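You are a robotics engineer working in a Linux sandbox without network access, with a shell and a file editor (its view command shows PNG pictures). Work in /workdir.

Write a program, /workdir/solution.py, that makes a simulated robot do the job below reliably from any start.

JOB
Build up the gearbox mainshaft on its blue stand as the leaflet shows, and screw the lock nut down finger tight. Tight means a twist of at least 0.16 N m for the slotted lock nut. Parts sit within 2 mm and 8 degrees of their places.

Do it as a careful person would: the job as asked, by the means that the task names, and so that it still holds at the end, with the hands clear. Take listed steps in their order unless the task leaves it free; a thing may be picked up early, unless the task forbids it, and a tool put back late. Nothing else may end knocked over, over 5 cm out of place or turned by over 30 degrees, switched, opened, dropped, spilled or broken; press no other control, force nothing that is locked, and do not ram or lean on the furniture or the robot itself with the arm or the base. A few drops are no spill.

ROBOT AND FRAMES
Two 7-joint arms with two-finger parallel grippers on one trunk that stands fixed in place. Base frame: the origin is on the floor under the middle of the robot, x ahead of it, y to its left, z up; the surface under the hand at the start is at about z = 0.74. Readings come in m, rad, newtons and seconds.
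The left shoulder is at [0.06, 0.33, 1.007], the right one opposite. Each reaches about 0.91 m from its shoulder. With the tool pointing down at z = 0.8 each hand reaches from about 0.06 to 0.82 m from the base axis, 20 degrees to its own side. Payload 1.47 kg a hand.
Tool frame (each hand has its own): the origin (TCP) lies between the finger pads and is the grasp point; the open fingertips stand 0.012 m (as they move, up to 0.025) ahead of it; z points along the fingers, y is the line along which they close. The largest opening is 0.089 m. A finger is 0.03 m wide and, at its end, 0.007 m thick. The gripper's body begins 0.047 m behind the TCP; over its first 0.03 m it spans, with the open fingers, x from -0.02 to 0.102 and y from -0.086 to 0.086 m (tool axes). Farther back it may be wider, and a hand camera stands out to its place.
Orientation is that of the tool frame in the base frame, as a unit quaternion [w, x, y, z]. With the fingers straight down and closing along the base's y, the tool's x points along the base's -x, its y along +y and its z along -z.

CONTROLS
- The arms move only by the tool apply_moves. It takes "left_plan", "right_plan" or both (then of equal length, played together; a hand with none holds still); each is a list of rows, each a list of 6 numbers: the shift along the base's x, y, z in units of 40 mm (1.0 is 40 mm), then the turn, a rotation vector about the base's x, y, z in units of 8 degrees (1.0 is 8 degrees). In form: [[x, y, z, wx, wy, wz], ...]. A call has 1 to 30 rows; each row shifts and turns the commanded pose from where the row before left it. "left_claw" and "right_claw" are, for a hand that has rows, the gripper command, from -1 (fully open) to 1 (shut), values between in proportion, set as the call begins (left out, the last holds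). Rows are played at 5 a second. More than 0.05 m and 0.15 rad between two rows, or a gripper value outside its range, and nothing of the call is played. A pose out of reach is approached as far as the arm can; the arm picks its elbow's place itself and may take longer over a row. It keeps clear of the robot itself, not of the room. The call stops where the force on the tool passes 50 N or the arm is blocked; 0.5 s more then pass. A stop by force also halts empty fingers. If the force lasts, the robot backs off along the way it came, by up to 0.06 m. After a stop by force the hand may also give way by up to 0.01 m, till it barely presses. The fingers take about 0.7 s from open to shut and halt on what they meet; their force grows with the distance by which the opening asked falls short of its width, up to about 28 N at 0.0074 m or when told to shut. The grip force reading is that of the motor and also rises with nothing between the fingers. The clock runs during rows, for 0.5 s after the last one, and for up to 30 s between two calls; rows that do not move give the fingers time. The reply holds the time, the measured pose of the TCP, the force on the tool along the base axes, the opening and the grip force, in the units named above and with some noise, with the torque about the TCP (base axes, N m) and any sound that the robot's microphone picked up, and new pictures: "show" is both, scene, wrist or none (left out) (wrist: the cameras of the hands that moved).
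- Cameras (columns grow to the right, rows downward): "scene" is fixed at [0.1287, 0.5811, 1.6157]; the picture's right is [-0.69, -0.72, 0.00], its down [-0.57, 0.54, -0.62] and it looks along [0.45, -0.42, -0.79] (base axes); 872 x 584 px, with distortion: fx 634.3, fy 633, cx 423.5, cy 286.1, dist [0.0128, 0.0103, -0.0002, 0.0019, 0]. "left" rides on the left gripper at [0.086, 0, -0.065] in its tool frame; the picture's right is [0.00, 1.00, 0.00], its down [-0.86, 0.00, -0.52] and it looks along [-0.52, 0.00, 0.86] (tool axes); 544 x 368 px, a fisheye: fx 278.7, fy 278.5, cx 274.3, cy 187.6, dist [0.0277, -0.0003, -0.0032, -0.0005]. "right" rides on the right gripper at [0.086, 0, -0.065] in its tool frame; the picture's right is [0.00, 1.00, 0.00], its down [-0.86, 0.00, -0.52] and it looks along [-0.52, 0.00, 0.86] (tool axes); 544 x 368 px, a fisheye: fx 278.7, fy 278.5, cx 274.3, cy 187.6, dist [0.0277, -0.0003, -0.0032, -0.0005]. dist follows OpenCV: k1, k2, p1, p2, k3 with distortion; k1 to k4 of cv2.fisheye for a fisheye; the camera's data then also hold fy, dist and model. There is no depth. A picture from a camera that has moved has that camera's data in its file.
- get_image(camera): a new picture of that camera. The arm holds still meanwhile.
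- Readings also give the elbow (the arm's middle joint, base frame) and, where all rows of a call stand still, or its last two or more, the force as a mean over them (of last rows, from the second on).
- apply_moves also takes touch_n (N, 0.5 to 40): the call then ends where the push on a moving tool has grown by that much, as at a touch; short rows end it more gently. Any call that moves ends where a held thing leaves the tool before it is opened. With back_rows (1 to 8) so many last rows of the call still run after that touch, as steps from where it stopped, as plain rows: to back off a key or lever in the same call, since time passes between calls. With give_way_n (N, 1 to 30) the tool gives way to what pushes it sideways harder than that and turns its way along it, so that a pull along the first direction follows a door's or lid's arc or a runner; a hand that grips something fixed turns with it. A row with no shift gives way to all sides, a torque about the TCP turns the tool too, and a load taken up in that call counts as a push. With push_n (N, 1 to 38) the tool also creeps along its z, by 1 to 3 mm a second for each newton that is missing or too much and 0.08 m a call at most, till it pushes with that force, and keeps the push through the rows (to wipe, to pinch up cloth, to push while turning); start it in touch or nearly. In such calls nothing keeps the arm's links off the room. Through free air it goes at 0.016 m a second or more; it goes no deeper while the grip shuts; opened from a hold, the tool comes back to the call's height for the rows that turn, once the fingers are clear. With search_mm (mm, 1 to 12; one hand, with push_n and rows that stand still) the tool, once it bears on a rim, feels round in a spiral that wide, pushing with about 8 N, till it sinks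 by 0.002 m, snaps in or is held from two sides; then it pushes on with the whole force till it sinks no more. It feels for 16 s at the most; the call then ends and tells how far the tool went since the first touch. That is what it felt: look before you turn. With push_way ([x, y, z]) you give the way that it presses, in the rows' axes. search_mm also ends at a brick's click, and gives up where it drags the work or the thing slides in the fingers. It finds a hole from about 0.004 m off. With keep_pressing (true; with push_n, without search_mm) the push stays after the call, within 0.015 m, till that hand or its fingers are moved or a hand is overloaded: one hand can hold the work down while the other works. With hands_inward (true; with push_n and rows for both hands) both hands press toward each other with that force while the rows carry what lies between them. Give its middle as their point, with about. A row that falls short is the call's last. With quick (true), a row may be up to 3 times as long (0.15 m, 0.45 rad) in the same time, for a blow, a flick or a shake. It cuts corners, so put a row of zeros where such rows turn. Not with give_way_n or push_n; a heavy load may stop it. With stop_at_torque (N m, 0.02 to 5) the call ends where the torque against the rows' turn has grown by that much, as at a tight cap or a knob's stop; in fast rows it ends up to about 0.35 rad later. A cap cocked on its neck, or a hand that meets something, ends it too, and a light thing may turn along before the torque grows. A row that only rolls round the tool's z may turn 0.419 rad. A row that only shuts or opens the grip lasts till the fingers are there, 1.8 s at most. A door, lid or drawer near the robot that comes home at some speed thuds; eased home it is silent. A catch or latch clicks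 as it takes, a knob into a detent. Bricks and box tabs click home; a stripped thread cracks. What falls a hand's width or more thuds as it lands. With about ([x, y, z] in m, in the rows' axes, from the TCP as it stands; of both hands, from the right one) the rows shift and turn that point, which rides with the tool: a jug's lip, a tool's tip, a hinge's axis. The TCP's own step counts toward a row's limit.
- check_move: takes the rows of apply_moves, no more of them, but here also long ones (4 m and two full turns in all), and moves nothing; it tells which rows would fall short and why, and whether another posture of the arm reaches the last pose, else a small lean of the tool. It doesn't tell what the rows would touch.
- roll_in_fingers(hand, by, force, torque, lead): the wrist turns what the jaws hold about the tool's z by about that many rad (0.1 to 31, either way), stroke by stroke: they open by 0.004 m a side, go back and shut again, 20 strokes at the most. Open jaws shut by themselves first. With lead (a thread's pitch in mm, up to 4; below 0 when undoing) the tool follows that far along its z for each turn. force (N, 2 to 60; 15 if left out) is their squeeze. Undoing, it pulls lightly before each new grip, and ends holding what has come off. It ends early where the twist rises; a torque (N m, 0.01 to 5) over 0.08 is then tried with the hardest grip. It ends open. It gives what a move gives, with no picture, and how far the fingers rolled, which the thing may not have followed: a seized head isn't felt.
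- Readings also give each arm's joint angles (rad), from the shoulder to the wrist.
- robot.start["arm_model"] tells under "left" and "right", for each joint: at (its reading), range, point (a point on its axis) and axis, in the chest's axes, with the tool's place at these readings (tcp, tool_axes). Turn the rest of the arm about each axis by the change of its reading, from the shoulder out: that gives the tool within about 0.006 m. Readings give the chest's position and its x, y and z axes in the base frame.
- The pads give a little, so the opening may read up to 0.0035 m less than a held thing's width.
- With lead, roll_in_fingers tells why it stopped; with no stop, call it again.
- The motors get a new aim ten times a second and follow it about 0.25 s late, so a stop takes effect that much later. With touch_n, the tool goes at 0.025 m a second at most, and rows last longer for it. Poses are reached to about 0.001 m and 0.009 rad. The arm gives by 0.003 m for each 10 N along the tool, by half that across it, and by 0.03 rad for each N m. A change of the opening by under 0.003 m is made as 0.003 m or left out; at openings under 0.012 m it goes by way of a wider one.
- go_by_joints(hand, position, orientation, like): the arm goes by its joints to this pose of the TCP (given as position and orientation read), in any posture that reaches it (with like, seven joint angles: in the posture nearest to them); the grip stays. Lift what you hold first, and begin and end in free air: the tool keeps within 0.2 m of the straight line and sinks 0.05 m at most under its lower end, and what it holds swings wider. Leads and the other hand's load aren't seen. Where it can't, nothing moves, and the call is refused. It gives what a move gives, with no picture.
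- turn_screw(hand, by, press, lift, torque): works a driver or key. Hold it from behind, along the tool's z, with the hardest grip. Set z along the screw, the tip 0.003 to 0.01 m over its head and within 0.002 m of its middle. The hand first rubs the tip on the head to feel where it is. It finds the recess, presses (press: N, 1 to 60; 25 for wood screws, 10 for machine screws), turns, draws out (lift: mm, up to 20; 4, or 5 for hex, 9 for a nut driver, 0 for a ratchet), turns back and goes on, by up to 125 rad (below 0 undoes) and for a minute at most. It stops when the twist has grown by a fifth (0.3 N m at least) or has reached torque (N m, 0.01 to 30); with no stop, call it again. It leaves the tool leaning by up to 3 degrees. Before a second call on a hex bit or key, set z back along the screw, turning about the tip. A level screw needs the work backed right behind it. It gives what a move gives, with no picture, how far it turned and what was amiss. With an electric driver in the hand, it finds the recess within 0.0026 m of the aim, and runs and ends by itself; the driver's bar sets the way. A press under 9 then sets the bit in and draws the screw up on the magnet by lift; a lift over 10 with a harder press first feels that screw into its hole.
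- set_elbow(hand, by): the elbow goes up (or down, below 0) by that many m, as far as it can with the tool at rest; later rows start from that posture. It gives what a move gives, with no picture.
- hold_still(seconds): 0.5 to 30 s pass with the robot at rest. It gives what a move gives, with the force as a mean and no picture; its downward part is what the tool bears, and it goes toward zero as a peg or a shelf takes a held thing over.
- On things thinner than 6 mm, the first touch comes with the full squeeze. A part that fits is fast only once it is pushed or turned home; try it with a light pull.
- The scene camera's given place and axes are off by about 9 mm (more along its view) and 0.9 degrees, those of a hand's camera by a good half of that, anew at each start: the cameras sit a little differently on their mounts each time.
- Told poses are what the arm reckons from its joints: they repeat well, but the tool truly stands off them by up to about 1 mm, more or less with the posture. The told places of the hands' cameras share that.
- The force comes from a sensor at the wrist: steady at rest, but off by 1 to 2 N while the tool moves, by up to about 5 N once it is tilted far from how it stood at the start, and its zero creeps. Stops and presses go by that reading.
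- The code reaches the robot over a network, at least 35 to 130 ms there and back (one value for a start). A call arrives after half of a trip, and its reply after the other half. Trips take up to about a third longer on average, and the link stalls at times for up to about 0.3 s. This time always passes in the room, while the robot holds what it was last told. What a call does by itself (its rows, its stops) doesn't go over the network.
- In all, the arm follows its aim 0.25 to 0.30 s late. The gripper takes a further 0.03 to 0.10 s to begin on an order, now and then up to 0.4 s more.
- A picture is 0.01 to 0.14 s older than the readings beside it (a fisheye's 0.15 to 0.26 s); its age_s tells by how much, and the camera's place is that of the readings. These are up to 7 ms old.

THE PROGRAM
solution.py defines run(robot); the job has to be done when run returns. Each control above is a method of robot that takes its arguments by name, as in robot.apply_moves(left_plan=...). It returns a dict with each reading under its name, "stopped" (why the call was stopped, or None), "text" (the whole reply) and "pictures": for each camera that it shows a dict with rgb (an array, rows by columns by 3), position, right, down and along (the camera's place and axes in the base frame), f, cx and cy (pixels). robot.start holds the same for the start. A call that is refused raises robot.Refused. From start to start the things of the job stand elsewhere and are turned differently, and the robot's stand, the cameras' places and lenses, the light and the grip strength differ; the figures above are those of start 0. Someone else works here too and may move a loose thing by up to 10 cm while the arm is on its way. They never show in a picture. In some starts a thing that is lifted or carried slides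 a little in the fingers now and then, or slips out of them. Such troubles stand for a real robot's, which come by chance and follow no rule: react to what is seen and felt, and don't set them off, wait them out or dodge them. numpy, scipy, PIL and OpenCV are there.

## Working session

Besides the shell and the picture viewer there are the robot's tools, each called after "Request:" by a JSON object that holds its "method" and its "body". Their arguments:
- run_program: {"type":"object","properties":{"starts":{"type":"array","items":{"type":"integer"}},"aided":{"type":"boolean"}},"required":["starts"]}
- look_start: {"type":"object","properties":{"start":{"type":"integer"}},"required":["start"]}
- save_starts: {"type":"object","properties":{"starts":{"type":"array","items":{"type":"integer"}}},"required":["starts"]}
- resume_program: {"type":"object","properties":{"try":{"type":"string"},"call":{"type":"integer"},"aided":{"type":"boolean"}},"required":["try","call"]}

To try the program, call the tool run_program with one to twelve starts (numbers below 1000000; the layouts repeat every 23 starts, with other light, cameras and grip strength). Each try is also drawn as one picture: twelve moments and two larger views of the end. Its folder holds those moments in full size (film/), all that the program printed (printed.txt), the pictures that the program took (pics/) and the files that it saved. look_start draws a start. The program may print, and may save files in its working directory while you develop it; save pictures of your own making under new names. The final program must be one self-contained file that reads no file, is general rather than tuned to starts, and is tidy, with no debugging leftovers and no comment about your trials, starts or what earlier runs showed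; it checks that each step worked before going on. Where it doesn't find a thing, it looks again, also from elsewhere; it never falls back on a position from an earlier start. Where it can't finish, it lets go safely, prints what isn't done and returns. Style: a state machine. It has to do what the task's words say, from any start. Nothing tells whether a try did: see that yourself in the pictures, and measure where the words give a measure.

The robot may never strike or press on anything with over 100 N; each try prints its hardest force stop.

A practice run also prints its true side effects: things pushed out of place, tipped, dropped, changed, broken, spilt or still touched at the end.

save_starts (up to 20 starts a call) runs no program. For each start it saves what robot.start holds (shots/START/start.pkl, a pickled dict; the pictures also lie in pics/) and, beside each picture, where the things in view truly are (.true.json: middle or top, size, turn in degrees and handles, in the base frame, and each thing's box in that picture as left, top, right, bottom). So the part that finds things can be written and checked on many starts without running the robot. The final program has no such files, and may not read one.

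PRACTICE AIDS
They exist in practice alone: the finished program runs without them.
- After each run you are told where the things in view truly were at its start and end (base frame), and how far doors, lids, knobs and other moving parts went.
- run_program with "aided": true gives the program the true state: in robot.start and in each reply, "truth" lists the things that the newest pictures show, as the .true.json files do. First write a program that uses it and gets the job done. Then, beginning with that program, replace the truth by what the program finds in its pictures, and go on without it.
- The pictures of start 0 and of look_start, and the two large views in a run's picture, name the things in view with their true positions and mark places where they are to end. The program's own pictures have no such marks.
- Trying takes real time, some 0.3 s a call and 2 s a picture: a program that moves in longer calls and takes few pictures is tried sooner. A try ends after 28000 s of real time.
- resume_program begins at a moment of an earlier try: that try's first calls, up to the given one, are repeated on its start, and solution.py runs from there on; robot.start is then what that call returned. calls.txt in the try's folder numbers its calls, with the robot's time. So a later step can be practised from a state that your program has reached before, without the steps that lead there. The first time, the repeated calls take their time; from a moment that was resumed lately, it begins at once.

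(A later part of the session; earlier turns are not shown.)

View /workdir/v/m.jpg

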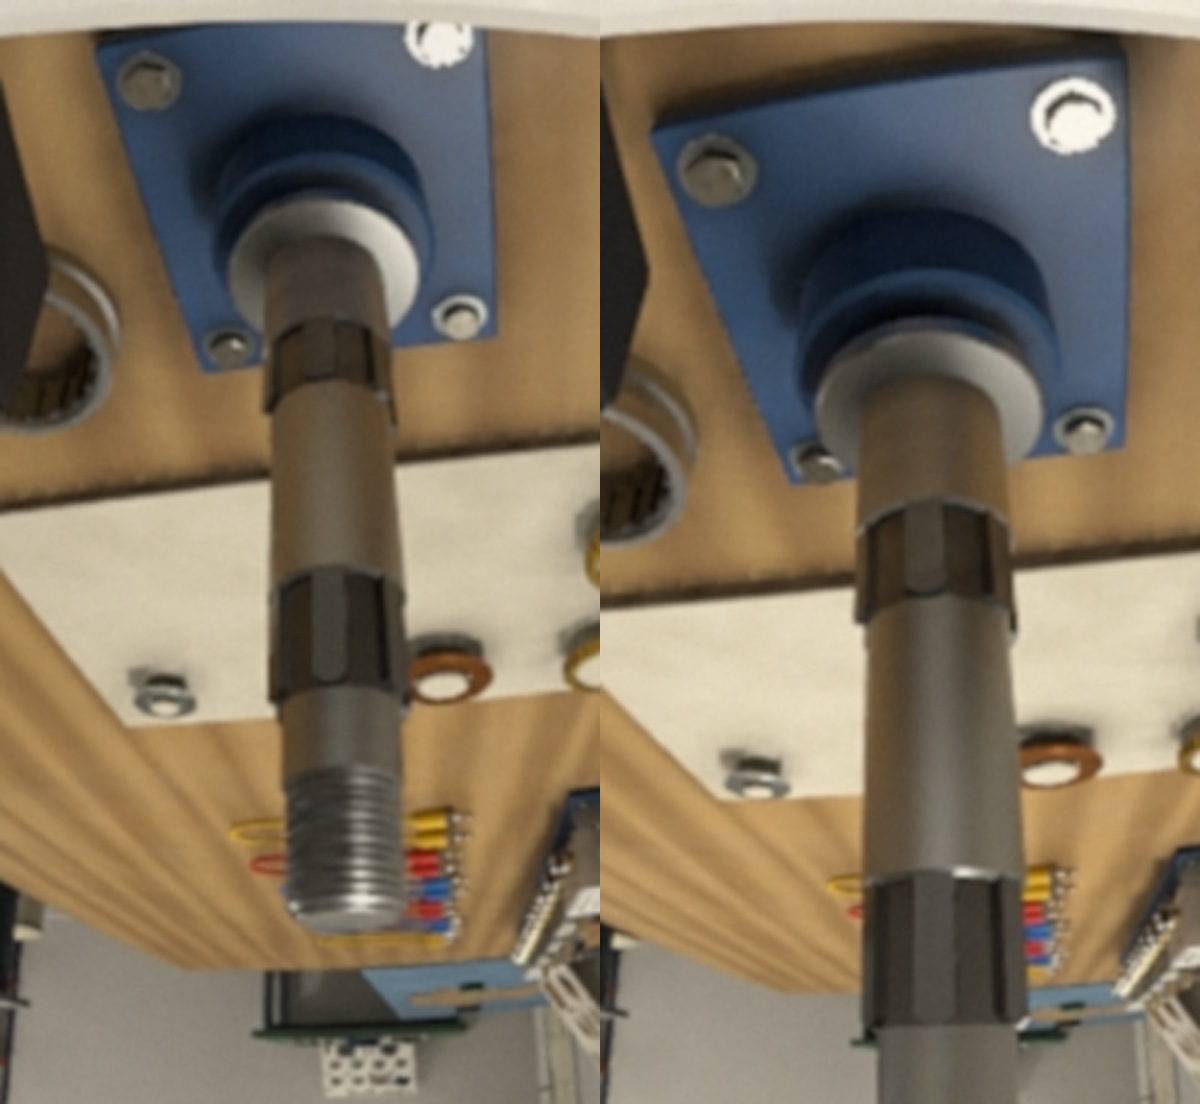

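```bash
cd /workdir; ls; ls src; wc -l src/*; cat src/a_basics.py src/b_arm.py src/c_room.py src/d_hand.py
```

```text
__pycache__
build.py
built.py
cache
cal0.py
cam.py
col1.py
core0.py
data.py
dev.py
exp0.py
exp1.py
exp2.py
exp3.py
kin0.py
lay.py
lg.sh
lib0.py
mont.py
o1.txt
o2.txt
pics
rl.py
runs
sh.py
shots
solution.py
src
start0
t1.py
t10.py
t11.py
t12.py
t13.py
t14.py
t15.py
t16.py
t17.py
t18.py
t19.py
t2.py
t20.py
t21.py
t3.py
t4.py
t5.py
t6.py
t7.py
t8.py
t9.py
tr.py
v
a_basics.py
b_arm.py
c_room.py
d_hand.py
e_view.py
f_fit.py
g_chart.py
h_grasp.py
i_job.py
   82 src/a_basics.py
   71 src/b_arm.py
   82 src/c_room.py
  139 src/d_hand.py
  101 src/e_view.py
  228 src/f_fit.py
  113 src/g_chart.py
   80 src/h_grasp.py
  459 src/i_job.py
 1355 total
"""Builds up the gearbox mainshaft on its stand and screws the lock nut down finger tight.

The hand cameras calibrate themselves on a survey of the bench. Every part is a body of revolution
that is fitted to the pictures. The left hand takes each part with leaning fingers, so that the shaft
can pass the palm, threads it on and feels its height. Lengths are in m, angles in rad.
"""
from dataclasses import dataclass
from itertools import product

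import cv2
import numpy as np
from scipy import ndimage
from scipy.optimize import least_squares, linear_sum_assignment
from scipy.spatial.transform import Rotation

MM = 0.001
DEG = np.pi / 180
UP = np.array([0.0, 0.0, 1.0])
BENCH = 0.740
BOARD = BENCH + 0.008
PEG_SEAT = BENCH + 0.018
WIDEST = 0.0888
LENS = np.array([0.086, 0.0, -0.065])
LENS_AXES = np.array([[0.0, -0.8563, -0.5166], [1.0, 0.0, 0.0], [0.0, -0.5166, 0.8563]])


class Trouble(Exception):
    """A step did not come out as meant."""


def rot(vector):
    return Rotation.from_rotvec(vector).as_matrix()


def rotvec(matrix):
    return Rotation.from_matrix(matrix).as_rotvec()


def unit(v):
    return v / (np.linalg.norm(v, axis=-1, keepdims=True) + 1e-12)


def angle_between(a, b):
    return np.arccos(np.clip((unit(a) * unit(b)).sum(-1), -1, 1))


def level(heading):
    return np.array([np.cos(heading), np.sin(heading), 0.0])


def tilt_to(axis):
    """The shortest rotation that takes the vertical to this axis."""
    hinge = np.cross(UP, axis)
    hinge = unit(hinge) if np.linalg.norm(hinge) > 1e-9 else level(0)
    return rot(hinge * angle_between(UP, axis))


def aim(heading, lean):
    """Tool axes with the camera on the side of `heading` and the fingers leaning that way."""
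    return rot(UP * heading) @ rot([0, -lean, 0]) @ np.diag([1.0, -1.0, -1.0])


def fingertip(width):
    """How far the fingertips stand ahead of the TCP at this opening."""
    wide_open = 0.6448
    now = wide_open - (WIDEST - width) / 0.11
    return 0.012 + 0.055 * (np.sqrt(1 - now ** 2) - np.sqrt(1 - wide_open ** 2))


def maximise(score, spread, rounds=9, count=120):
    """Cross-entropy search round the origin. `score` gets many trials at once and whether to be coarse."""
    random = np.random.default_rng(0)
    mean, cover = np.zeros(len(spread)), np.diag(spread)
    for turn in range(rounds):
        trials = mean + random.standard_normal((count * (1 if turn else 3), len(mean))) @ cover.T
        trials[0] = mean
        scores = score(trials, turn < rounds / 2)
        best = np.argsort(-scores)[:count // 10]
        weights = np.log((len(best) + 1) / np.arange(1, len(best) + 1))
        mean = weights @ trials[best] / weights.sum()
        cover = np.linalg.cholesky(0.8 * np.cov(trials[best].T) + 0.2 * cover @ cover.T + 1e-14 * np.eye(len(mean)))
    return scores[best[0]], trials[best[0]]
class Arm:
    """Kinematics of one arm, for many postures at once."""

    def __init__(self, start, side):
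        model = start["arm_model"][side]
        chest, origin = np.array(start["chest axes"]).T, np.array(start["chest position"])
        self.at, self.limits = np.array(model["at"]), np.array(model["range"])
        self.points = np.array(model["point"]) @ chest.T + origin
        self.axes = unit(np.array(model["axis"]) @ chest.T)
        self.cross = np.array([np.cross(np.eye(3), axis) for axis in self.axes])
        self.tcp = chest @ model["tcp"] + origin
        self.tool = rot(rotvec(chest @ np.array(model["tool_axes"]).T))
        self.low, self.high = self.limits[:, 0] + 0.6, self.limits[:, 1] - 0.6
        self.low[3], self.high[3], self.low[5] = 0.8, 2.7, 0.65

    def forward(self, q):
        """Tool position, tool axes, and a point and the axis of each joint."""
        R, shift = np.tile(np.eye(3), (len(q), 1, 1)), np.zeros((len(q), 3))
        points, axes = [], []
        for point, axis, cross, turn in zip(self.points, self.axes, self.cross, (q - self.at).T[..., None, None]):
            points.append(R @ point + shift)
            axes.append(R @ axis)
            R = R @ (np.eye(3) + np.sin(turn) * cross + (1 - np.cos(turn)) * (cross @ cross))
            shift = points[-1] - R @ point
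        return R @ self.tcp + shift, R @ self.tool, np.stack(points, 1), np.stack(axes, 1)

    def strain(self, q):
        """Grows near joint limits, a straight elbow or a straight wrist."""
        return 4 * ((q - np.clip(q, self.low, self.high)) ** 2).sum(-1) + 0.25 * q[..., 2] ** 2

    def solve(self, p, R, q, steps=26):
        """Least strained postures for these poses, starting from q; also which of them are valid."""
        for step in range(steps):
            tcp, tool, points, axes = self.forward(q)
            error = np.hstack([p - tcp, 0.3 * rotvec(R @ tool.transpose(0, 2, 1))])
            jacobian = np.concatenate([np.cross(axes, tcp[:, None] - points), 0.3 * axes], 2)
            ease = 4 * (np.clip(q, self.low, self.high) - q)
            damping = 4.0 * (ease != 0) + 0.3
            damping[:, 2] += 0.25
            ease[:, 2] -= 0.25 * q[:, 2]
            weight = 10 ** min(2 + 0.4 * step, 5.5)
            normal = weight * jacobian @ jacobian.transpose(0, 2, 1) + damping[..., None] * np.eye(7)
            pull = weight * jacobian @ error[..., None] + ease[..., None] * (step < steps - 4)
            change = np.linalg.solve(normal, pull)[..., 0]
            q = q + change * np.minimum(1, 0.4 / (abs(change).max(1, keepdims=True) + 1e-9))
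        inside = ((q > self.limits[:, 0] + 0.1) & (q < self.limits[:, 1] - 0.1)).all(1)
        return q, inside & (np.linalg.norm(error, axis=1) < 0.5 * MM) & (q[:, 3] > 0.55) & (q[:, 5] > 0.25)

    def postures(self, p, R):
        """The best posture for each pose and its strain, which is infinite where there is none."""
        p, R = np.atleast_2d(p), R.reshape(-1, 3, 3)
        wrist = p - 0.25 * R[:, :, 2] - self.points[0]
        bearing = np.arctan2(wrist[:, 1], wrist[:, 0])
        heading = np.arctan2(R[:, 1, 0] + R[:, 0, 1], R[:, 0, 0] - R[:, 1, 1])
        turn = (heading - bearing + np.pi) % (2 * np.pi) - np.pi
        seeds = np.tile([0, 0.3, 0, 1.8, 0, 0.8, 0], (3, len(p), 1))
        seeds[..., 0] = bearing * self.axes[0, 2]
        seeds[..., 4] = np.array([-1.3, 0, 1.3])[:, None]
        seeds[..., 6] = -turn * self.axes[0, 2] - 0.8 * seeds[..., 4]
        q, valid = self.solve(np.tile(p, (3, 1)), np.tile(R, (3, 1, 1)), seeds.reshape(-1, 7))
        strain = np.where(valid, self.strain(q), np.inf).reshape(3, -1)
        return q.reshape(3, -1, 7)[strain.argmin(0), np.arange(len(p))], strain.min(0)

    def links(self, q):
        """Balls (x, y, z, radius) that cover the forearm and the wrist."""
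        tcp, tool, points, _ = self.forward(q)
        elbow, wrist = points[:, 3], points[:, 5]
        middles = [elbow + share * (wrist - elbow) for share in (0, 0.25, 0.5, 0.75, 1)]
        middles += [tcp - back * tool[:, :, 2] for back in (0.17, 0.21, 0.25)]
        radii = np.broadcast_to(np.array([0.075] * 5 + [0.05] * 3)[:, None], (len(q), 8, 1))
        return np.concatenate([np.stack(middles, 1), radii], 2)
CELL = 0.002
CORNER = np.array([0.21, -0.60])
GRID = CORNER + CELL * np.moveaxis(np.indices((420, 780)), 0, -1)


def look_up(chart, places):
    cells = np.moveaxis((places[..., :2] - CORNER) / CELL, -1, 0)
    return ndimage.map_coordinates(chart, cells, order=1, mode="nearest")


def box_points(xs, ys, zs, spacing):
    ticks = [np.linspace(a, b, int(np.ceil((b - a) / spacing)) + 1) for a, b in (xs, ys, zs)]
    return np.stack(np.meshgrid(*ticks), -1).reshape(-1, 3)


GRIPPER_BODY = np.vstack([
    box_points((-0.020, 0.028), (-0.030, 0.030), (-0.047, -0.047), 0.012),
    box_points((-0.022, 0.030), (-0.045, 0.045), (-0.095, -0.070), 0.026),
    box_points((-0.037, 0.037), (-0.040, 0.040), (-0.150, -0.120), 0.030),
    box_points((-0.053, -0.030), (-0.016, 0.016), (-0.110, -0.075), 0.018),
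    box_points((0.070, 0.102), (-0.014, 0.014), (-0.090, -0.058), 0.016),
    np.linspace([0.035, 0, -0.120], [0.075, 0, -0.085], 4)])


def finger_points(width):
    """Points, in tool axes, that outline each of the two fingers at this opening."""
    finger = np.array([(x, width / 2 + share * min(0.007 + 0.46 * back, 0.036), fingertip(width) - back)
                       for back in (0, 0.005, 0.011, 0.019, 0.028, 0.038, 0.050, 0.064)
                       for x in (-0.015, -0.005, 0.005, 0.015) for share in (0, 1)])
    return finger, finger * [1, -1, 1]


def gripper_points(width):
    return np.vstack([*finger_points(width), GRIPPER_BODY])


def placed(points, p, R):
    """Tool points in the base frame, for each of the poses."""
    return points @ np.swapaxes(R, -1, -2) + p[..., None, :]


@dataclass
class Prism:
    """An obstacle: a rounded rectangle that stands on the bench and reaches up to `top`."""
    middle: tuple
    top: float
    radius: float = 0.0
    half: tuple = (0.0, 0.0)
    yaw: float = 0.0

    def beside(self, points):
        """Level distance of the points from its sides; below zero within them."""
        dx, dy, c, s = points[..., 0] - self.middle[0], points[..., 1] - self.middle[1], *level(self.yaw)[:2]
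        u, v = abs(c * dx + s * dy) - self.half[0], abs(c * dy - s * dx) - self.half[1]
        return np.hypot(np.maximum(u, 0), np.maximum(v, 0)) + np.minimum(np.maximum(u, v), 0) - self.radius


@dataclass
class Room:
    """Obstacles: prisms, and a chart of the distance from whatever is tall."""
    prisms: list
    tall: np.ndarray = None

    def clearance(self, points, within=0.06):
        """Distance of each point from the nearest obstacle; below zero inside one, `within` at most."""
        flat = points.reshape(-1, 3)
        gap = np.full(len(flat), within)
        for prism in self.prisms:
            near = np.flatnonzero(flat[:, 2] < prism.top + within)
            near = near[abs(flat[near, 1] - prism.middle[1]) < np.hypot(*prism.half) + prism.radius + within]
            side, above = prism.beside(flat[near]), flat[near, 2] - prism.top
            distance = np.hypot(np.maximum(side, 0), np.maximum(above, 0)) + np.minimum(np.maximum(side, above), 0)
            gap[near] = np.minimum(gap[near], distance)
        if self.tall is not None:
            above = flat[:, 2] - np.where(flat[:, 1] > 0.58, 2.0, BENCH + 0.28)
            gap = np.minimum(gap, np.maximum(look_up(self.tall, flat), above))
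        return gap.reshape(points.shape[:-1])


TRUNK = Prism((0, 0), 1.4, radius=0.17)
UNEXPLORED = Room([Prism((0.6, 0.1), 0.92, half=(0.4, 0.9)), Prism((1.05, 0.1), 1.03, half=(0.2, 0.9)),
                   Prism((0.5, 0.9), 2.0, half=(1.0, 0.28))])
class Hand:
    """One arm with its gripper and camera. `held` is the part in its fingers, in tool axes."""

    def __init__(self, robot, side):
        self.robot, self.side = robot, side
        self.arm = Arm(robot.start, side)
        self.mount = None
        self.held = None
        self.read(robot.start)

    def read(self, reply):
        def reading(name):
            return np.array(reply[f"{self.side}_{name}"], float)

        self.p, self.q, self.width = reading("position"), reading("joint angles"), float(reading("width"))
        self.R = Rotation.from_quat(np.roll(reading("orientation"), -1)).as_matrix()
        self.force = reading("contact_force")
        self.stopped = reply["stopped"]
        self.fell_short = any("out of reach" in key for key in reply)

    def call(self, control, **arguments):
        try:
            self.read(getattr(self.robot, control)(**arguments))
        except self.robot.Refused as refusal:
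            raise Trouble(f"{control} was refused: {refusal}") from None
        if self.held and self.width < self.held.kind.diameter - 8 * MM:
            name, self.held = self.held.kind.name, None
            raise Trouble(f"the {name} slipped out of the fingers")

    def play(self, rows, **options):
        self.call("apply_moves", **{f"{self.side}_plan": np.array(rows).tolist()}, **options)

    def look(self):
        self.call("hold_still", seconds=0.5)
        picture = self.robot.get_image(camera=self.side)["pictures"][self.side]
        return View(picture, np.zeros(6) if self.mount is None else self.mount, self.width)

    def grip(self, width):
        self.held = None
        self.play([[0.0] * 6], **{f"{self.side}_claw": float(np.clip(1 - 2 * width / WIDEST, -1, 1))})

    def slide(self, p, R=None, step=0.03, touch=None):
        """Moves straight to a pose. With `touch` (N) a contact ends the move; tells whether none did."""
        shift, turn = p - self.p, np.zeros(3) if R is None else rotvec(R @ self.R.T)
        count = int(min(29, max(np.linalg.norm(shift) / step, np.linalg.norm(turn) / (4 * DEG)))) + 1
        row = [*(shift / count / 0.04), *(turn / count / (8 * DEG))]
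        self.play([row] * count, **({"touch_n": touch} if touch else {}))
        if self.fell_short or self.stopped and not touch:
            raise Trouble(f"a move fell short: {self.stopped or 'out of reach'}")
        return not self.stopped

    def settle(self, p, R):
        """Goes to a pose in free air and takes out most of what is left of the error."""
        self.slide(p, R, step=0.015)
        for _ in range(3):
            turn = rotvec(R @ self.R.T)
            if np.linalg.norm((p - self.p) * [1, 1, 0.5]) < 0.6 * MM and np.linalg.norm(turn) < 0.6 * DEG:
                break
            self.slide(self.p + 0.7 * (p - self.p), rot(0.7 * turn) @ self.R)

    def outline(self, width=None):
        """Points, in tool axes, that outline the gripper and what it holds."""
        return np.vstack([gripper_points(width or self.width), *([self.held.outline()] if self.held else [])])

    def arm_gaps(self, q, room):
        balls = self.arm.links(q)
        return (room.clearance(balls[..., :3], 0.14) - balls[..., 3]).min(1)

    def gaps(self, q, room):
        """The least distance of arm, gripper and load from the obstacles, for each posture."""
        points = placed(self.outline(), *self.arm.forward(q)[:2])
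        return np.min([room.clearance(points).min(1), TRUNK.beside(points).min(1), points[..., 2].min(1) - BENCH,
                       self.arm_gaps(q, room)], 0)

    def raised(self, q):
        """The posture itself and postures higher up, each with its cost."""
        p, R = self.arm.forward(q[None])[:2]
        inward = -unit((p[0] - self.arm.points[0]) * [1, 1, 0])
        shifts = np.array([rise * (UP + pull * inward) for pull in (0, 0.7) for rise in (0.03, 0.06, 0.1, 0.15, 0.22)])
        higher, valid = self.arm.solve(p + shifts, np.repeat(R, len(shifts), 0), np.tile(q, (len(shifts), 1)))
        return [(0.0, q)] + list(zip(np.linalg.norm(shifts[valid], axis=1), higher[valid]))

    def route(self, goal, room):
        """Postures that lead to the goal clear of the obstacles, as low as may be."""
        margin = min(0.02, min(self.gaps(np.array([self.q, goal]), room)) - 4 * MM)

        def clear(a, b):
            return self.gaps(np.linspace(a, b, 3 + int(abs(a - b).max() / 0.06)), room).min() >= margin

        if clear(self.q, goal):
            return [goal]
        ups = [(cost, q) for cost, q in self.raised(self.q) if clear(self.q, q)]
        downs = [(cost, q) for cost, q in self.raised(goal) if clear(q, goal)]
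        for _, up, down in sorted(((a + b, up, down) for a, up in ups for b, down in downs), key=lambda way: way[0]):
            if clear(up, down):
                return [up, down, goal]
        middles, strain = self.arm.postures(np.tile(self.arm.points[0] * [1, 0.4, 0] + [0.42, 0, 1.08], (5, 1)),
                                            np.array([aim(heading * DEG, 0) for heading in (0, 50, -50, 100, -100)]))
        for middle in middles[np.isfinite(strain)]:
            up = next((q for _, q in ups if clear(q, middle)), None)
            down = next((q for _, q in downs if clear(middle, q)), None)
            if up is not None and down is not None:
                return [up, middle, down, goal]
        raise Trouble("there is no free way for the arm")

    def travel(self, p, R, room):
        """Goes to a pose through free air; with a part in the fingers, in short and gentle stages."""
        goal, strain = self.arm.postures(p, R)
        if not np.isfinite(strain[0]):
            raise Trouble("a pose is out of reach")
        for corner in self.route(goal[0], room):
            if abs(corner - self.q).max() < 0.01:
                continue
            way = self.arm.forward(np.linspace(self.q, corner, 9))[0]
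            length = np.linalg.norm(np.diff(way, axis=0), axis=1).sum() + 0.12 * abs(corner - self.q).max()
            stages = np.linspace(self.q, corner, 2 + int(length / (0.16 if self.held else 0.7)))[1:]
            for q, place, axes in zip(stages, *self.arm.forward(stages)[:2]):
                self.call("go_by_joints", hand=self.side, position=place.tolist(), like=q.tolist(),
                          orientation=np.roll(Rotation.from_matrix(axes).as_quat(), 1).tolist())
                if self.stopped:
                    raise Trouble(f"stopped on the way: {self.stopped}")

    def view_from(self, target, ways, distance, room):
        """Takes a picture of the target from the handiest of these directions, if any will do."""
        axes = np.array([aim(heading, lean) for heading in np.arange(0, 360, 20) * DEG
                         for lean in np.arange(-10, 61, 10) * DEG])
        sight = -np.einsum("wi,rij->wrj", ways, axes)
        pitch = np.arctan2(-sight[..., 0], sight[..., 2])
        way, turn = np.nonzero((abs(pitch - 19 * DEG) < 8 * DEG) & (abs(sight[..., 1]) < 0.55))
        if not len(way):
            return None
        p = target + distance * ways[way] - axes[turn] @ LENS
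        q, strain = self.arm.postures(p, axes[turn])
        cost = strain + abs(q - self.q).max(1)
        for best in np.argsort(cost)[:np.isfinite(cost).sum()]:
            if self.gaps(q[best][None], room)[0] > 0.025:
                self.travel(p[best], axes[turn[best]], room)
                return self.look()
        return None
```

```bash
cd /workdir; cat src/e_view.py src/f_fit.py
```

```text
def to_tones(rgb):
    """Brightness, blueness and greenness, all on a log scale."""
    red, green, blue = np.log(rgb + np.float32(12)).transpose(2, 0, 1)
    return np.dstack([(red + green + blue) / 3, blue - red, green - (red + blue) / 2])


class View:
    """One picture of a hand camera. `mount` corrects the told place (3) and axes (3) of the camera."""

    def __init__(self, picture, mount, width):
        self.rgb = np.ascontiguousarray(picture["rgb"])
        self.told_p = np.array(picture["position"], float)
        self.told_R = rot(rotvec(np.array([picture["right"], picture["down"], picture["along"]]).T))
        self.focal = np.array([picture["f"], picture["fy"]])
        self.middle = np.array([picture["cx"], picture["cy"]])
        self.bend = np.array([*picture["dist"][3::-1], 1.0])
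        self.width = width
        tones = to_tones(self.rgb[::4, ::4]).reshape(-1, 3)
        self.wood = np.median(tones[tones[:, 1] < np.percentile(tones[:, 1], 12) + 0.17], 0)
        self.remount(mount)

    def remount(self, mount):
        self.p, self.R = self.told_p + self.told_R @ mount[:3], self.told_R @ rot(mount[3:])
        rows, columns = np.indices(self.rgb.shape[:2])
        free = (np.hypot(columns - self.middle[0], rows - self.middle[1]) < 1.06 * self.focal[0]).astype(np.uint8)
        for finger in finger_points(self.width):
            outline = self.pixel((finger - LENS) @ LENS_AXES @ self.told_R.T + self.told_p)
            cv2.fillConvexPoly(free, cv2.convexHull(outline.astype(np.int32)), 0)
        self.free = cv2.erode(free, np.ones((7, 7), np.uint8), borderValue=0)

    def tones(self, points):
        """Tones at a grid of points, less those of the wooden bench, and whether the picture shows the points."""
        pixels = self.pixel(points).astype(np.float32)
        return np.dstack([to_tones(cv2.remap(self.rgb, pixels, None, cv2.INTER_CUBIC)) - self.wood,
                          cv2.remap(self.free, pixels, None, cv2.INTER_NEAREST)])

    def shows(self, place, radius=0.02):
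        return self.tones(place + radius * np.array([[level(turn) for turn in np.arange(6) * np.pi / 3]]))[..., 3].all()

    def pixel(self, points):
        local = (points - self.p) @ self.R
        aside = np.hypot(local[..., 0], local[..., 1]) + 1e-12
        angle = np.arctan2(aside, local[..., 2])
        return local[..., :2] * (angle * np.polyval(self.bend, angle ** 2) / aside)[..., None] * self.focal + self.middle

    def ray(self, pixels):
        """Directions, in camera axes, in which these pixels look."""
        flat = (pixels - self.middle) / self.focal
        angle = bent = np.linalg.norm(flat, axis=-1, keepdims=True)
        for _ in range(8):
            angle = bent / np.polyval(self.bend, angle ** 2)
        return np.concatenate([unit(flat) * np.sin(angle), np.cos(angle)], -1)

    def keypoints(self):
        """Rays to the keypoints, and their looks. They are sought strip by strip, which needs little memory."""
        grey = cv2.resize(cv2.cvtColor(self.rgb, cv2.COLOR_RGB2GRAY), None, fx=2, fy=2, interpolation=cv2.INTER_CUBIC)
        free = cv2.resize(self.free, None, fx=2, fy=2)
        finder = cv2.SIFT_create(700, contrastThreshold=0.01, enable_precise_upscale=True)
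        pixels, looks = [], []
        for left in range(0, grey.shape[1], 224):
            strip = np.s_[:, max(left - 48, 0):left + 272]
            columns = np.arange(grey.shape[1])[strip[1]]
            points, found = finder.detectAndCompute(grey[strip], free[strip] * (columns // 224 == left // 224))
            pixels += [(point.pt[0] + columns[0], point.pt[1]) for point in points]
            looks += list(found) if points else []
        return self.ray(np.array(pixels) / 2 - 0.25), np.sqrt(looks / np.sum(looks, 1, keepdims=True))


def calibrate(views):
    """The mount that makes rays to the same keypoint meet."""
    features = [view.keypoints() for view in views]
    matches = []
    for i in range(len(views)):
        for j in range(i + 1, len(views)):
            likeness = features[i][1] @ features[j][1].T
            rows, best = np.arange(len(likeness)), likeness.argmax(1)
            second, first = np.sqrt(np.maximum(1 - np.partition(likeness, -2, 1)[:, -2:], 0)).T
            good = (first < 0.8 * second) & (likeness.argmax(0)[best] == rows)
            matches += [(i, j, *features[i][0][k], *features[j][0][best[k]]) for k in rows[good]]
    matches = np.array(matches)
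    one, other = matches[:, :2].astype(int).T

    def meet(mount):
        R = np.array([view.told_R @ rot(mount[3:]) for view in views])
        p = np.array([view.told_p + view.told_R @ mount[:3] for view in views])
        a, b = np.einsum("nij,nj->ni", R[one], matches[:, 2:5]), np.einsum("nij,nj->ni", R[other], matches[:, 5:])
        base, normal = p[other] - p[one], np.cross(a, b)
        sine = np.linalg.norm(normal, axis=1)
        s, t = ((np.cross(base, ray) * normal).sum(1) / sine ** 2 for ray in (b, a))
        miss = (base * normal).sum(1) / sine / np.hypot(s, t) * views[0].focal[0]
        return miss, p[one] + a * s[:, None], (np.minimum(s, t) > 0.1) & (sine > 0.1)

    mount = np.zeros(6)
    for gate, scale in ((25, 4), (6, 1), (2, 0.4), (1.2, 0.3)):
        miss, places, ahead = meet(mount)
        use = ahead & (abs(miss) < gate) & (abs(places[:, 2] - BENCH - 0.14) < 0.18) & (places[:, 0] < 1.1)
        if use.sum() < 60:
            raise Trouble("too few keypoints to calibrate the camera")
        mount = least_squares(lambda x: meet(x)[0][use], mount, loss="cauchy", f_scale=scale,
                              x_scale=[MM] * 3 + [0.003] * 3).x
    return mount
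RUN = 4


@dataclass(eq=False)
class Kind:
    """A body of revolution. Sizes are given in mm and kept in m."""
    name: str
    diameter: float
    bore: float
    height: float
    rims: tuple             # radii of the circles on the top face; the first two enclose a plain ring
    colour: tuple           # of that ring, as in View.tones
    skirts: tuple = ()      # radius and depth of lower circles that show on the near side
    teeth: float = 0.0      # how deep they are
    belt: tuple = None      # from and up to which height it has its full diameter
    splines: int = 0

    def __post_init__(self):
        self.belt = MM * np.array(self.belt or (0, self.height))
        self.diameter, self.bore, self.height = MM * self.diameter, MM * self.bore, MM * self.height
        self.rims, self.skirts = MM * np.array(self.rims), MM * np.array(self.skirts).reshape(-1, 2)
        self.thin = self.height < 8 * MM
        self.edges, self.tangents, self.lengths = self.outline()
        toothed = np.hypot(*self.edges[:2]) > self.diameter / 2 - self.teeth * MM
        self.blur = np.float32(MM * (0.8 + 0.35 * self.teeth * toothed))

    def outline(self):
        """Short runs of edge points, for an eye on the side of +x and the top face at z = 0."""
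        runs = []
        arcs = [(r, 0.8 * MM, 8, np.pi) for r in self.rims] + [(r, depth, 4, 1.35) for r, depth in self.skirts]
        for radius, depth, count, half in arcs:
            turn = (np.arange(count * RUN) + 0.5) / (count * RUN) * 2 * half - half
            ring = np.stack([np.cos(turn), np.sin(turn), 0 * turn], 1)
            runs += [(points * radius - UP * depth, np.cross(UP, points), 2 * half * radius / count)
                     for points in ring.reshape(count, RUN, 3)]
        for side in (-1, 1) if len(self.skirts) == 1 else ():
            radius, depth = self.skirts[0]
            runs.append((np.linspace([0, side * radius, -0.1 * depth], [0, side * radius, -0.9 * depth], RUN),
                         np.tile(UP, (RUN, 1)), depth))
        edges, tangents, lengths = (np.array(column, np.float32) for column in zip(*runs))
        return edges.reshape(-1, 3).T, tangents.reshape(-1, 3).T, lengths


BRIGHT, GREY, BLACK = (0.1, 0.48, -0.06), (-0.25, 0.53, -0.07), (-0.7, 0.53, -0.07)
BRONZE, BRASS, RED = (0.0, -0.44, 0.03), (0.2, -0.15, 0.14), (-0.2, -0.28, -0.38)
THRUST_WASHER = Kind("bronze thrust washer", 48, 26, 3, (12.9, 23.8), BRONZE)
LARGE_NEEDLES = Kind("large needle bearing", 32, 25.5, 26, (12.8, 15.8), BRIGHT, [(15.6, 25.5)])
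LARGE_GEAR = Kind("large gear", 65, 32, 26, (16, 20.9), BRIGHT, [(26, 6), (31, 9), (31.5, 25)], 4, belt=(0, 17))
SYNCHRO_RING = Kind("brass synchro ring", 52, 43, 6, (20.7, 25.2), BRASS, teeth=2)
HUB = Kind("splined hub", 50, 25, 16, (12, 24), BLACK, [(24.3, 15.5)], 2, splines=6)
SLEEVE = Kind("grooved sleeve", 60, 52, 21, (26.1, 29.7), BRIGHT, [(29.7, 21)], splines=18)
SMALL_NEEDLES = Kind("small needle bearing", 28, 21.5, 24, (10.5, 13.7), RED, [(13.6, 24)])
MEDIUM_GEAR = Kind("medium gear", 59, 28, 24, (13.9, 27.7), GREY, [(28.5, 15)], 4, belt=(8, 24))
SPACER = Kind("black spacer", 34, 22, 15, (11, 16.8), BLACK, [(16.7, 15)])
SMALL_GEAR = Kind("small gear", 47, 21, 18, (9.8, 21.7), GREY, [(22.7, 17)], 4, splines=6)
BALL_BEARING = Kind("ball bearing", 40, 17, 12, (12, 16.8, 8.5, 19.7), BLACK)
STEEL_WASHER = Kind("steel washer", 32, 17, 2, (8.2, 15.8), BRIGHT)
LOCK_NUT = Kind("slotted lock nut", 32, 16, 12, (8.3, 15.6), BLACK, [(15.5, 12)])
SHAFT_TIP = Kind("shaft tip", 13.5, 12, 18, (2, 6.4), BRIGHT, [(7.5, 17)])

# The leaflet's order, with the height of each seat over the bench.
STEPS = [(THRUST_WASHER, 0.044), (LARGE_NEEDLES, 0.047), (LARGE_GEAR, 0.047), (SYNCHRO_RING, 0.067), (HUB, 0.073),
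         (SLEEVE, 0.0706), (SYNCHRO_RING, 0.089), (SMALL_NEEDLES, 0.089), (MEDIUM_GEAR, 0.089), (SPACER, 0.113),
         (SMALL_GEAR, 0.128), (BALL_BEARING, 0.146), (STEEL_WASHER, 0.157), (LOCK_NUT, 0.159)]


def lowest(kind, middles, axes):
    """Height of the lowest point of a part."""
    upright = abs(axes[..., 2])
    aslant = np.sqrt(np.maximum(1 - upright ** 2, 0))
    rim = (kind.height / 2 - kind.belt[0]) * upright + kind.diameter / 2 * aslant
    return middles[..., 2] - np.maximum(rim, kind.height / 2 * upright + (kind.diameter / 2 - kind.belt[0]) * aslant)


def resting(kind, middles, axes):
    """Favours poses in which a part rests on the bench, on a board or, if it is thin, on a peg."""
    low = lowest(kind, middles, axes)
    return -((low - np.clip(low, BENCH - MM, PEG_SEAT if kind.thin else BOARD)) / 0.012) ** 2


@dataclass(eq=False)
class Part:
    kind: Kind
    middle: np.ndarray
    axis: np.ndarray
    score: float = 0.0

    @property
    def foot(self):
        return self.middle - self.axis * self.kind.height / 2

    @property
    def tilt(self):
        return angle_between(self.axis, UP)

    @property
    def low(self):
        return lowest(self.kind, self.middle, self.axis)

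    def moved(self, p, R):
        return Part(self.kind, p + R @ self.middle, R @ self.axis, self.score)

    def outline(self):
        ring = np.array([level(turn) for turn in np.arange(12) * 30 * DEG]) @ tilt_to(self.axis).T * self.kind.diameter / 2
        return np.vstack([self.foot + ring, self.foot, 2 * self.middle - self.foot + ring])

    def prism(self):
        radius = np.hypot(self.kind.diameter, self.kind.height * min(1, 2.5 * np.sin(self.tilt))) / 2
        return Prism(self.middle, 2 * self.middle[2] - self.low, radius)


def apart(a, b, half):
    """How much two tones differ: from 0 to 1, and 0.5 at a distance of `half`."""
    distance = np.sqrt(((a - b) ** 2) @ np.float32([1, 1.7, 3.8, 0]))
    return distance / (distance + np.float32(half))


class Crops:
    """Small undistorted pictures of one place, cut from several views, to fit parts to."""
    SIZE, SPAN = 192, 0.11

    def __init__(self, views, place):
        self.eyes, self.scale = np.array([view.p for view in views]), self.SIZE / self.SPAN
        ticks = (np.arange(self.SIZE) - self.SIZE / 2) / self.scale
        lenses, tiles = [], []
        for view in views:
            along = unit(place - view.p)
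            right = unit(np.cross(view.R[:, 1], along))
            down = np.cross(along, right)
            tiles.append(view.tones(place + ticks[None, :, None] * right + ticks[:, None, None] * down))
            zoom = np.linalg.norm(place - view.p) * self.scale
            lenses.append([zoom * right + self.SIZE / 2 * along, zoom * down + self.SIZE / 2 * along, along])
        self.lenses, self.sharp = np.array(lenses), np.vstack(tiles)
        self.soft = np.vstack([cv2.GaussianBlur(tile, (0, 0), 0.9 * MM * self.scale) for tile in tiles])

    def sample(self, pixels, soft):
        """Mean tones of each run of pixels, which are indexed by pose, view, coordinate and point."""
        poses, views = pixels.shape[:2]
        columns = pixels[:, :, 0].reshape(poses * views, -1)
        rows = np.clip(pixels[:, :, 1], 0, self.SIZE - 1) + self.SIZE * np.arange(views, dtype=np.float32)[:, None]
        tones = cv2.remap(self.soft if soft else self.sharp, columns, rows.reshape(columns.shape), cv2.INTER_LINEAR)
        runs = cv2.resize(tones, (tones.shape[1] // RUN, len(tones)), interpolation=cv2.INTER_AREA)
        return runs.reshape(poses, views, -1, 4)

    def edges(self, kind, middles, axes, soft=False):
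        """Tones outside and inside each run of edge points, whether the run shows, and the tones of the face."""
        to_eye = self.eyes - middles[:, None]
        up = axes[:, None] * np.sign((to_eye * axes[:, None]).sum(-1, keepdims=True))
        aside = unit(np.cross(up, to_eye))
        frame = (self.lenses @ np.stack([np.cross(aside, up), aside, up], -1)).astype(np.float32)
        origin = (self.lenses @ (up * kind.height / 2 - to_eye)[..., None]).astype(np.float32)
        points, tangents = frame @ kind.edges + origin, frame @ kind.tangents
        pixels = points[:, :, :2] / points[:, :, 2:]
        tangents = tangents[:, :, :2] - pixels * tangents[:, :, 2:]
        normals = np.stack([-tangents[:, :, 1], tangents[:, :, 0]], 2)
        normals *= (kind.blur + np.float32(0.6 * MM * soft)) * np.float32(self.scale) / np.sqrt(
            normals[:, :, :1] ** 2 + normals[:, :, 1:] ** 2 + np.float32(1e-6))
        outer, inner = self.sample(pixels + normals, soft), self.sample(pixels - normals, soft)
        face = self.sample((pixels[..., :8 * RUN] + pixels[..., 8 * RUN:16 * RUN]) / 2, soft)
        weight = (face[..., 3:] > 0.95) + np.float32(1e-4)
        face = (face * weight).sum(2, keepdims=True) / weight.sum(2, keepdims=True)
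        return outer, inner, np.minimum(outer[..., 3], inner[..., 3]) > 0.95, face

    def match(self, kind, middles, axes, soft):
        """How well the outline of this kind lies on edges in the pictures, at each pose."""
        outer, inner, shown, face = self.edges(kind, middles, axes, soft)
        evidence = apart(outer, inner, 0.4) - np.float32(0.25)
        plain = apart(outer[:, :, :16], face, 0.4) - apart(inner[:, :, :16], face, 0.4)
        evidence[..., :16] += plain * np.repeat(np.float32([-0.6, 0.6]), 8)
        strange = (((face[:, :, 0, :3] - kind.colour) / [0.5, 0.14, 0.06]) ** 2).sum(-1)
        return ((evidence * shown) @ kind.lengths / kind.lengths.sum() - 0.25 * strange / (strange + 8)).mean(1)

    def judge(self, part):
        """How surely the part is of its kind: whole rims, a plain face of the right colour, walls below it."""
        kind, count = part.kind, 8 * len(part.kind.rims)
        outer, inner, shown, face = (tones[0] for tones in self.edges(kind, part.middle[None], part.axis[None]))
        contrast = np.where(shown, apart(outer, inner, 0.15), 0.4)
        rims = np.sort(contrast[:, :count].reshape(len(shown), -1, 8))[..., :3].mean()
        walls = contrast[:, count:].mean() - 0.6 if len(kind.skirts) else 0
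        rough = np.where(shown[:, :16], apart(np.hstack([outer[:, :8], inner[:, 8:16]]), face, 0.15), 0.5).mean()
        strange = (((np.median(face[:, 0, :3], 0) - kind.colour) / [0.4, 0.12, 0.05]) ** 2).sum()
        return rims - 1.5 * max(0.3 - rims, 0) - rough + 0.6 * walls - 0.16 * np.log1p(strange)

    def fit(self, part, shift, tilt, prior=None, rounds=9):
        """The best pose near that of the part, about as far off as `shift` and `tilt`."""
        across = tilt_to(part.axis)[:, :2].T

        def poses(trials):
            axes = unit(part.axis + trials[..., 3:] @ across)
            return part.middle + trials[..., :3] + (part.axis - axes) * part.kind.height / 2, axes

        def score(trials, soft):
            return self.match(part.kind, *poses(trials), soft) + (prior(part.kind, *poses(trials)) if prior else 0)

        value, best = maximise(score, [*np.broadcast_to(shift, 3), tilt, tilt], rounds)
        return Part(part.kind, *poses(best), value)

    def search(self, kind, place):
        """The best fit for a part of this kind that stands, leans or lies near the place."""
        guesses = [(BENCH + 0.005 + kind.height / 2, UP, 0.004, 0.17)]
        if kind.thin:
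            guesses += [(PEG_SEAT + kind.height / 2, UP, (0.007, 0.007, 0.001), 0.01)]
        if kind.height > 0.7 * kind.diameter:
            guesses += [(BENCH + 0.003 + kind.diameter / 2, level(turn * np.pi / 4), 0.004, 0.2) for turn in range(4)]
        return max((self.fit(Part(kind, np.array([*place[:2], z]), axis), shift, tilt, resting)
                    for z, axis, shift, tilt in guesses), key=lambda part: part.score)


def centred(view, part, reach):
    """The part, shifted in its own plane to where the edges of its top face are the most concentric."""
    kind, cell = part.kind, 0.25 * MM
    across, half = tilt_to(part.axis)[:, :2].T, int((kind.diameter / 2 + 4 * reach) / cell)
    cells = np.moveaxis(np.indices((2 * half + 1, 2 * half + 1)), 0, -1) - half
    face = view.tones(part.middle + part.axis * kind.height / 2 + cell * cells @ across)
    dx, dy = np.gradient(cv2.GaussianBlur(face[..., :3] * np.float32([1, 1.3, 2]), (0, 0), 1.2), axis=(0, 1))
    slopes = np.dstack([(dx * dx).sum(2), 2 * (dx * dy).sum(2), (dy * dy).sum(2), face[..., 3]])
    c, s = np.float32([level(turn)[:2] for turn in np.arange(96) * np.pi / 48]).T
    radii = np.arange(kind.bore / 2 - MM, kind.diameter / 2 + 1.2 * MM, cell)[:, None]

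    def score(trials, _):
        x, y = (np.float32(half + (trials[:, k, None, None] + radii * way) / cell).reshape(-1, len(way))
                for k, way in enumerate((c, s)))
        xx, xy, yy, shown = np.moveaxis(cv2.remap(slopes, y, x, cv2.INTER_LINEAR), -1, 0)
        edge = np.sqrt(np.maximum(xx * c * c + xy * c * s + yy * s * s, 0))
        rings = (edge / (edge + 0.05) * shown).sum(1) / (shown.sum(1) + 8)
        return (rings.reshape(len(trials), -1) ** 3).mean(1)

    return part.moved(maximise(score, [reach, reach], 7, 60)[1] @ across, np.eye(3))
```

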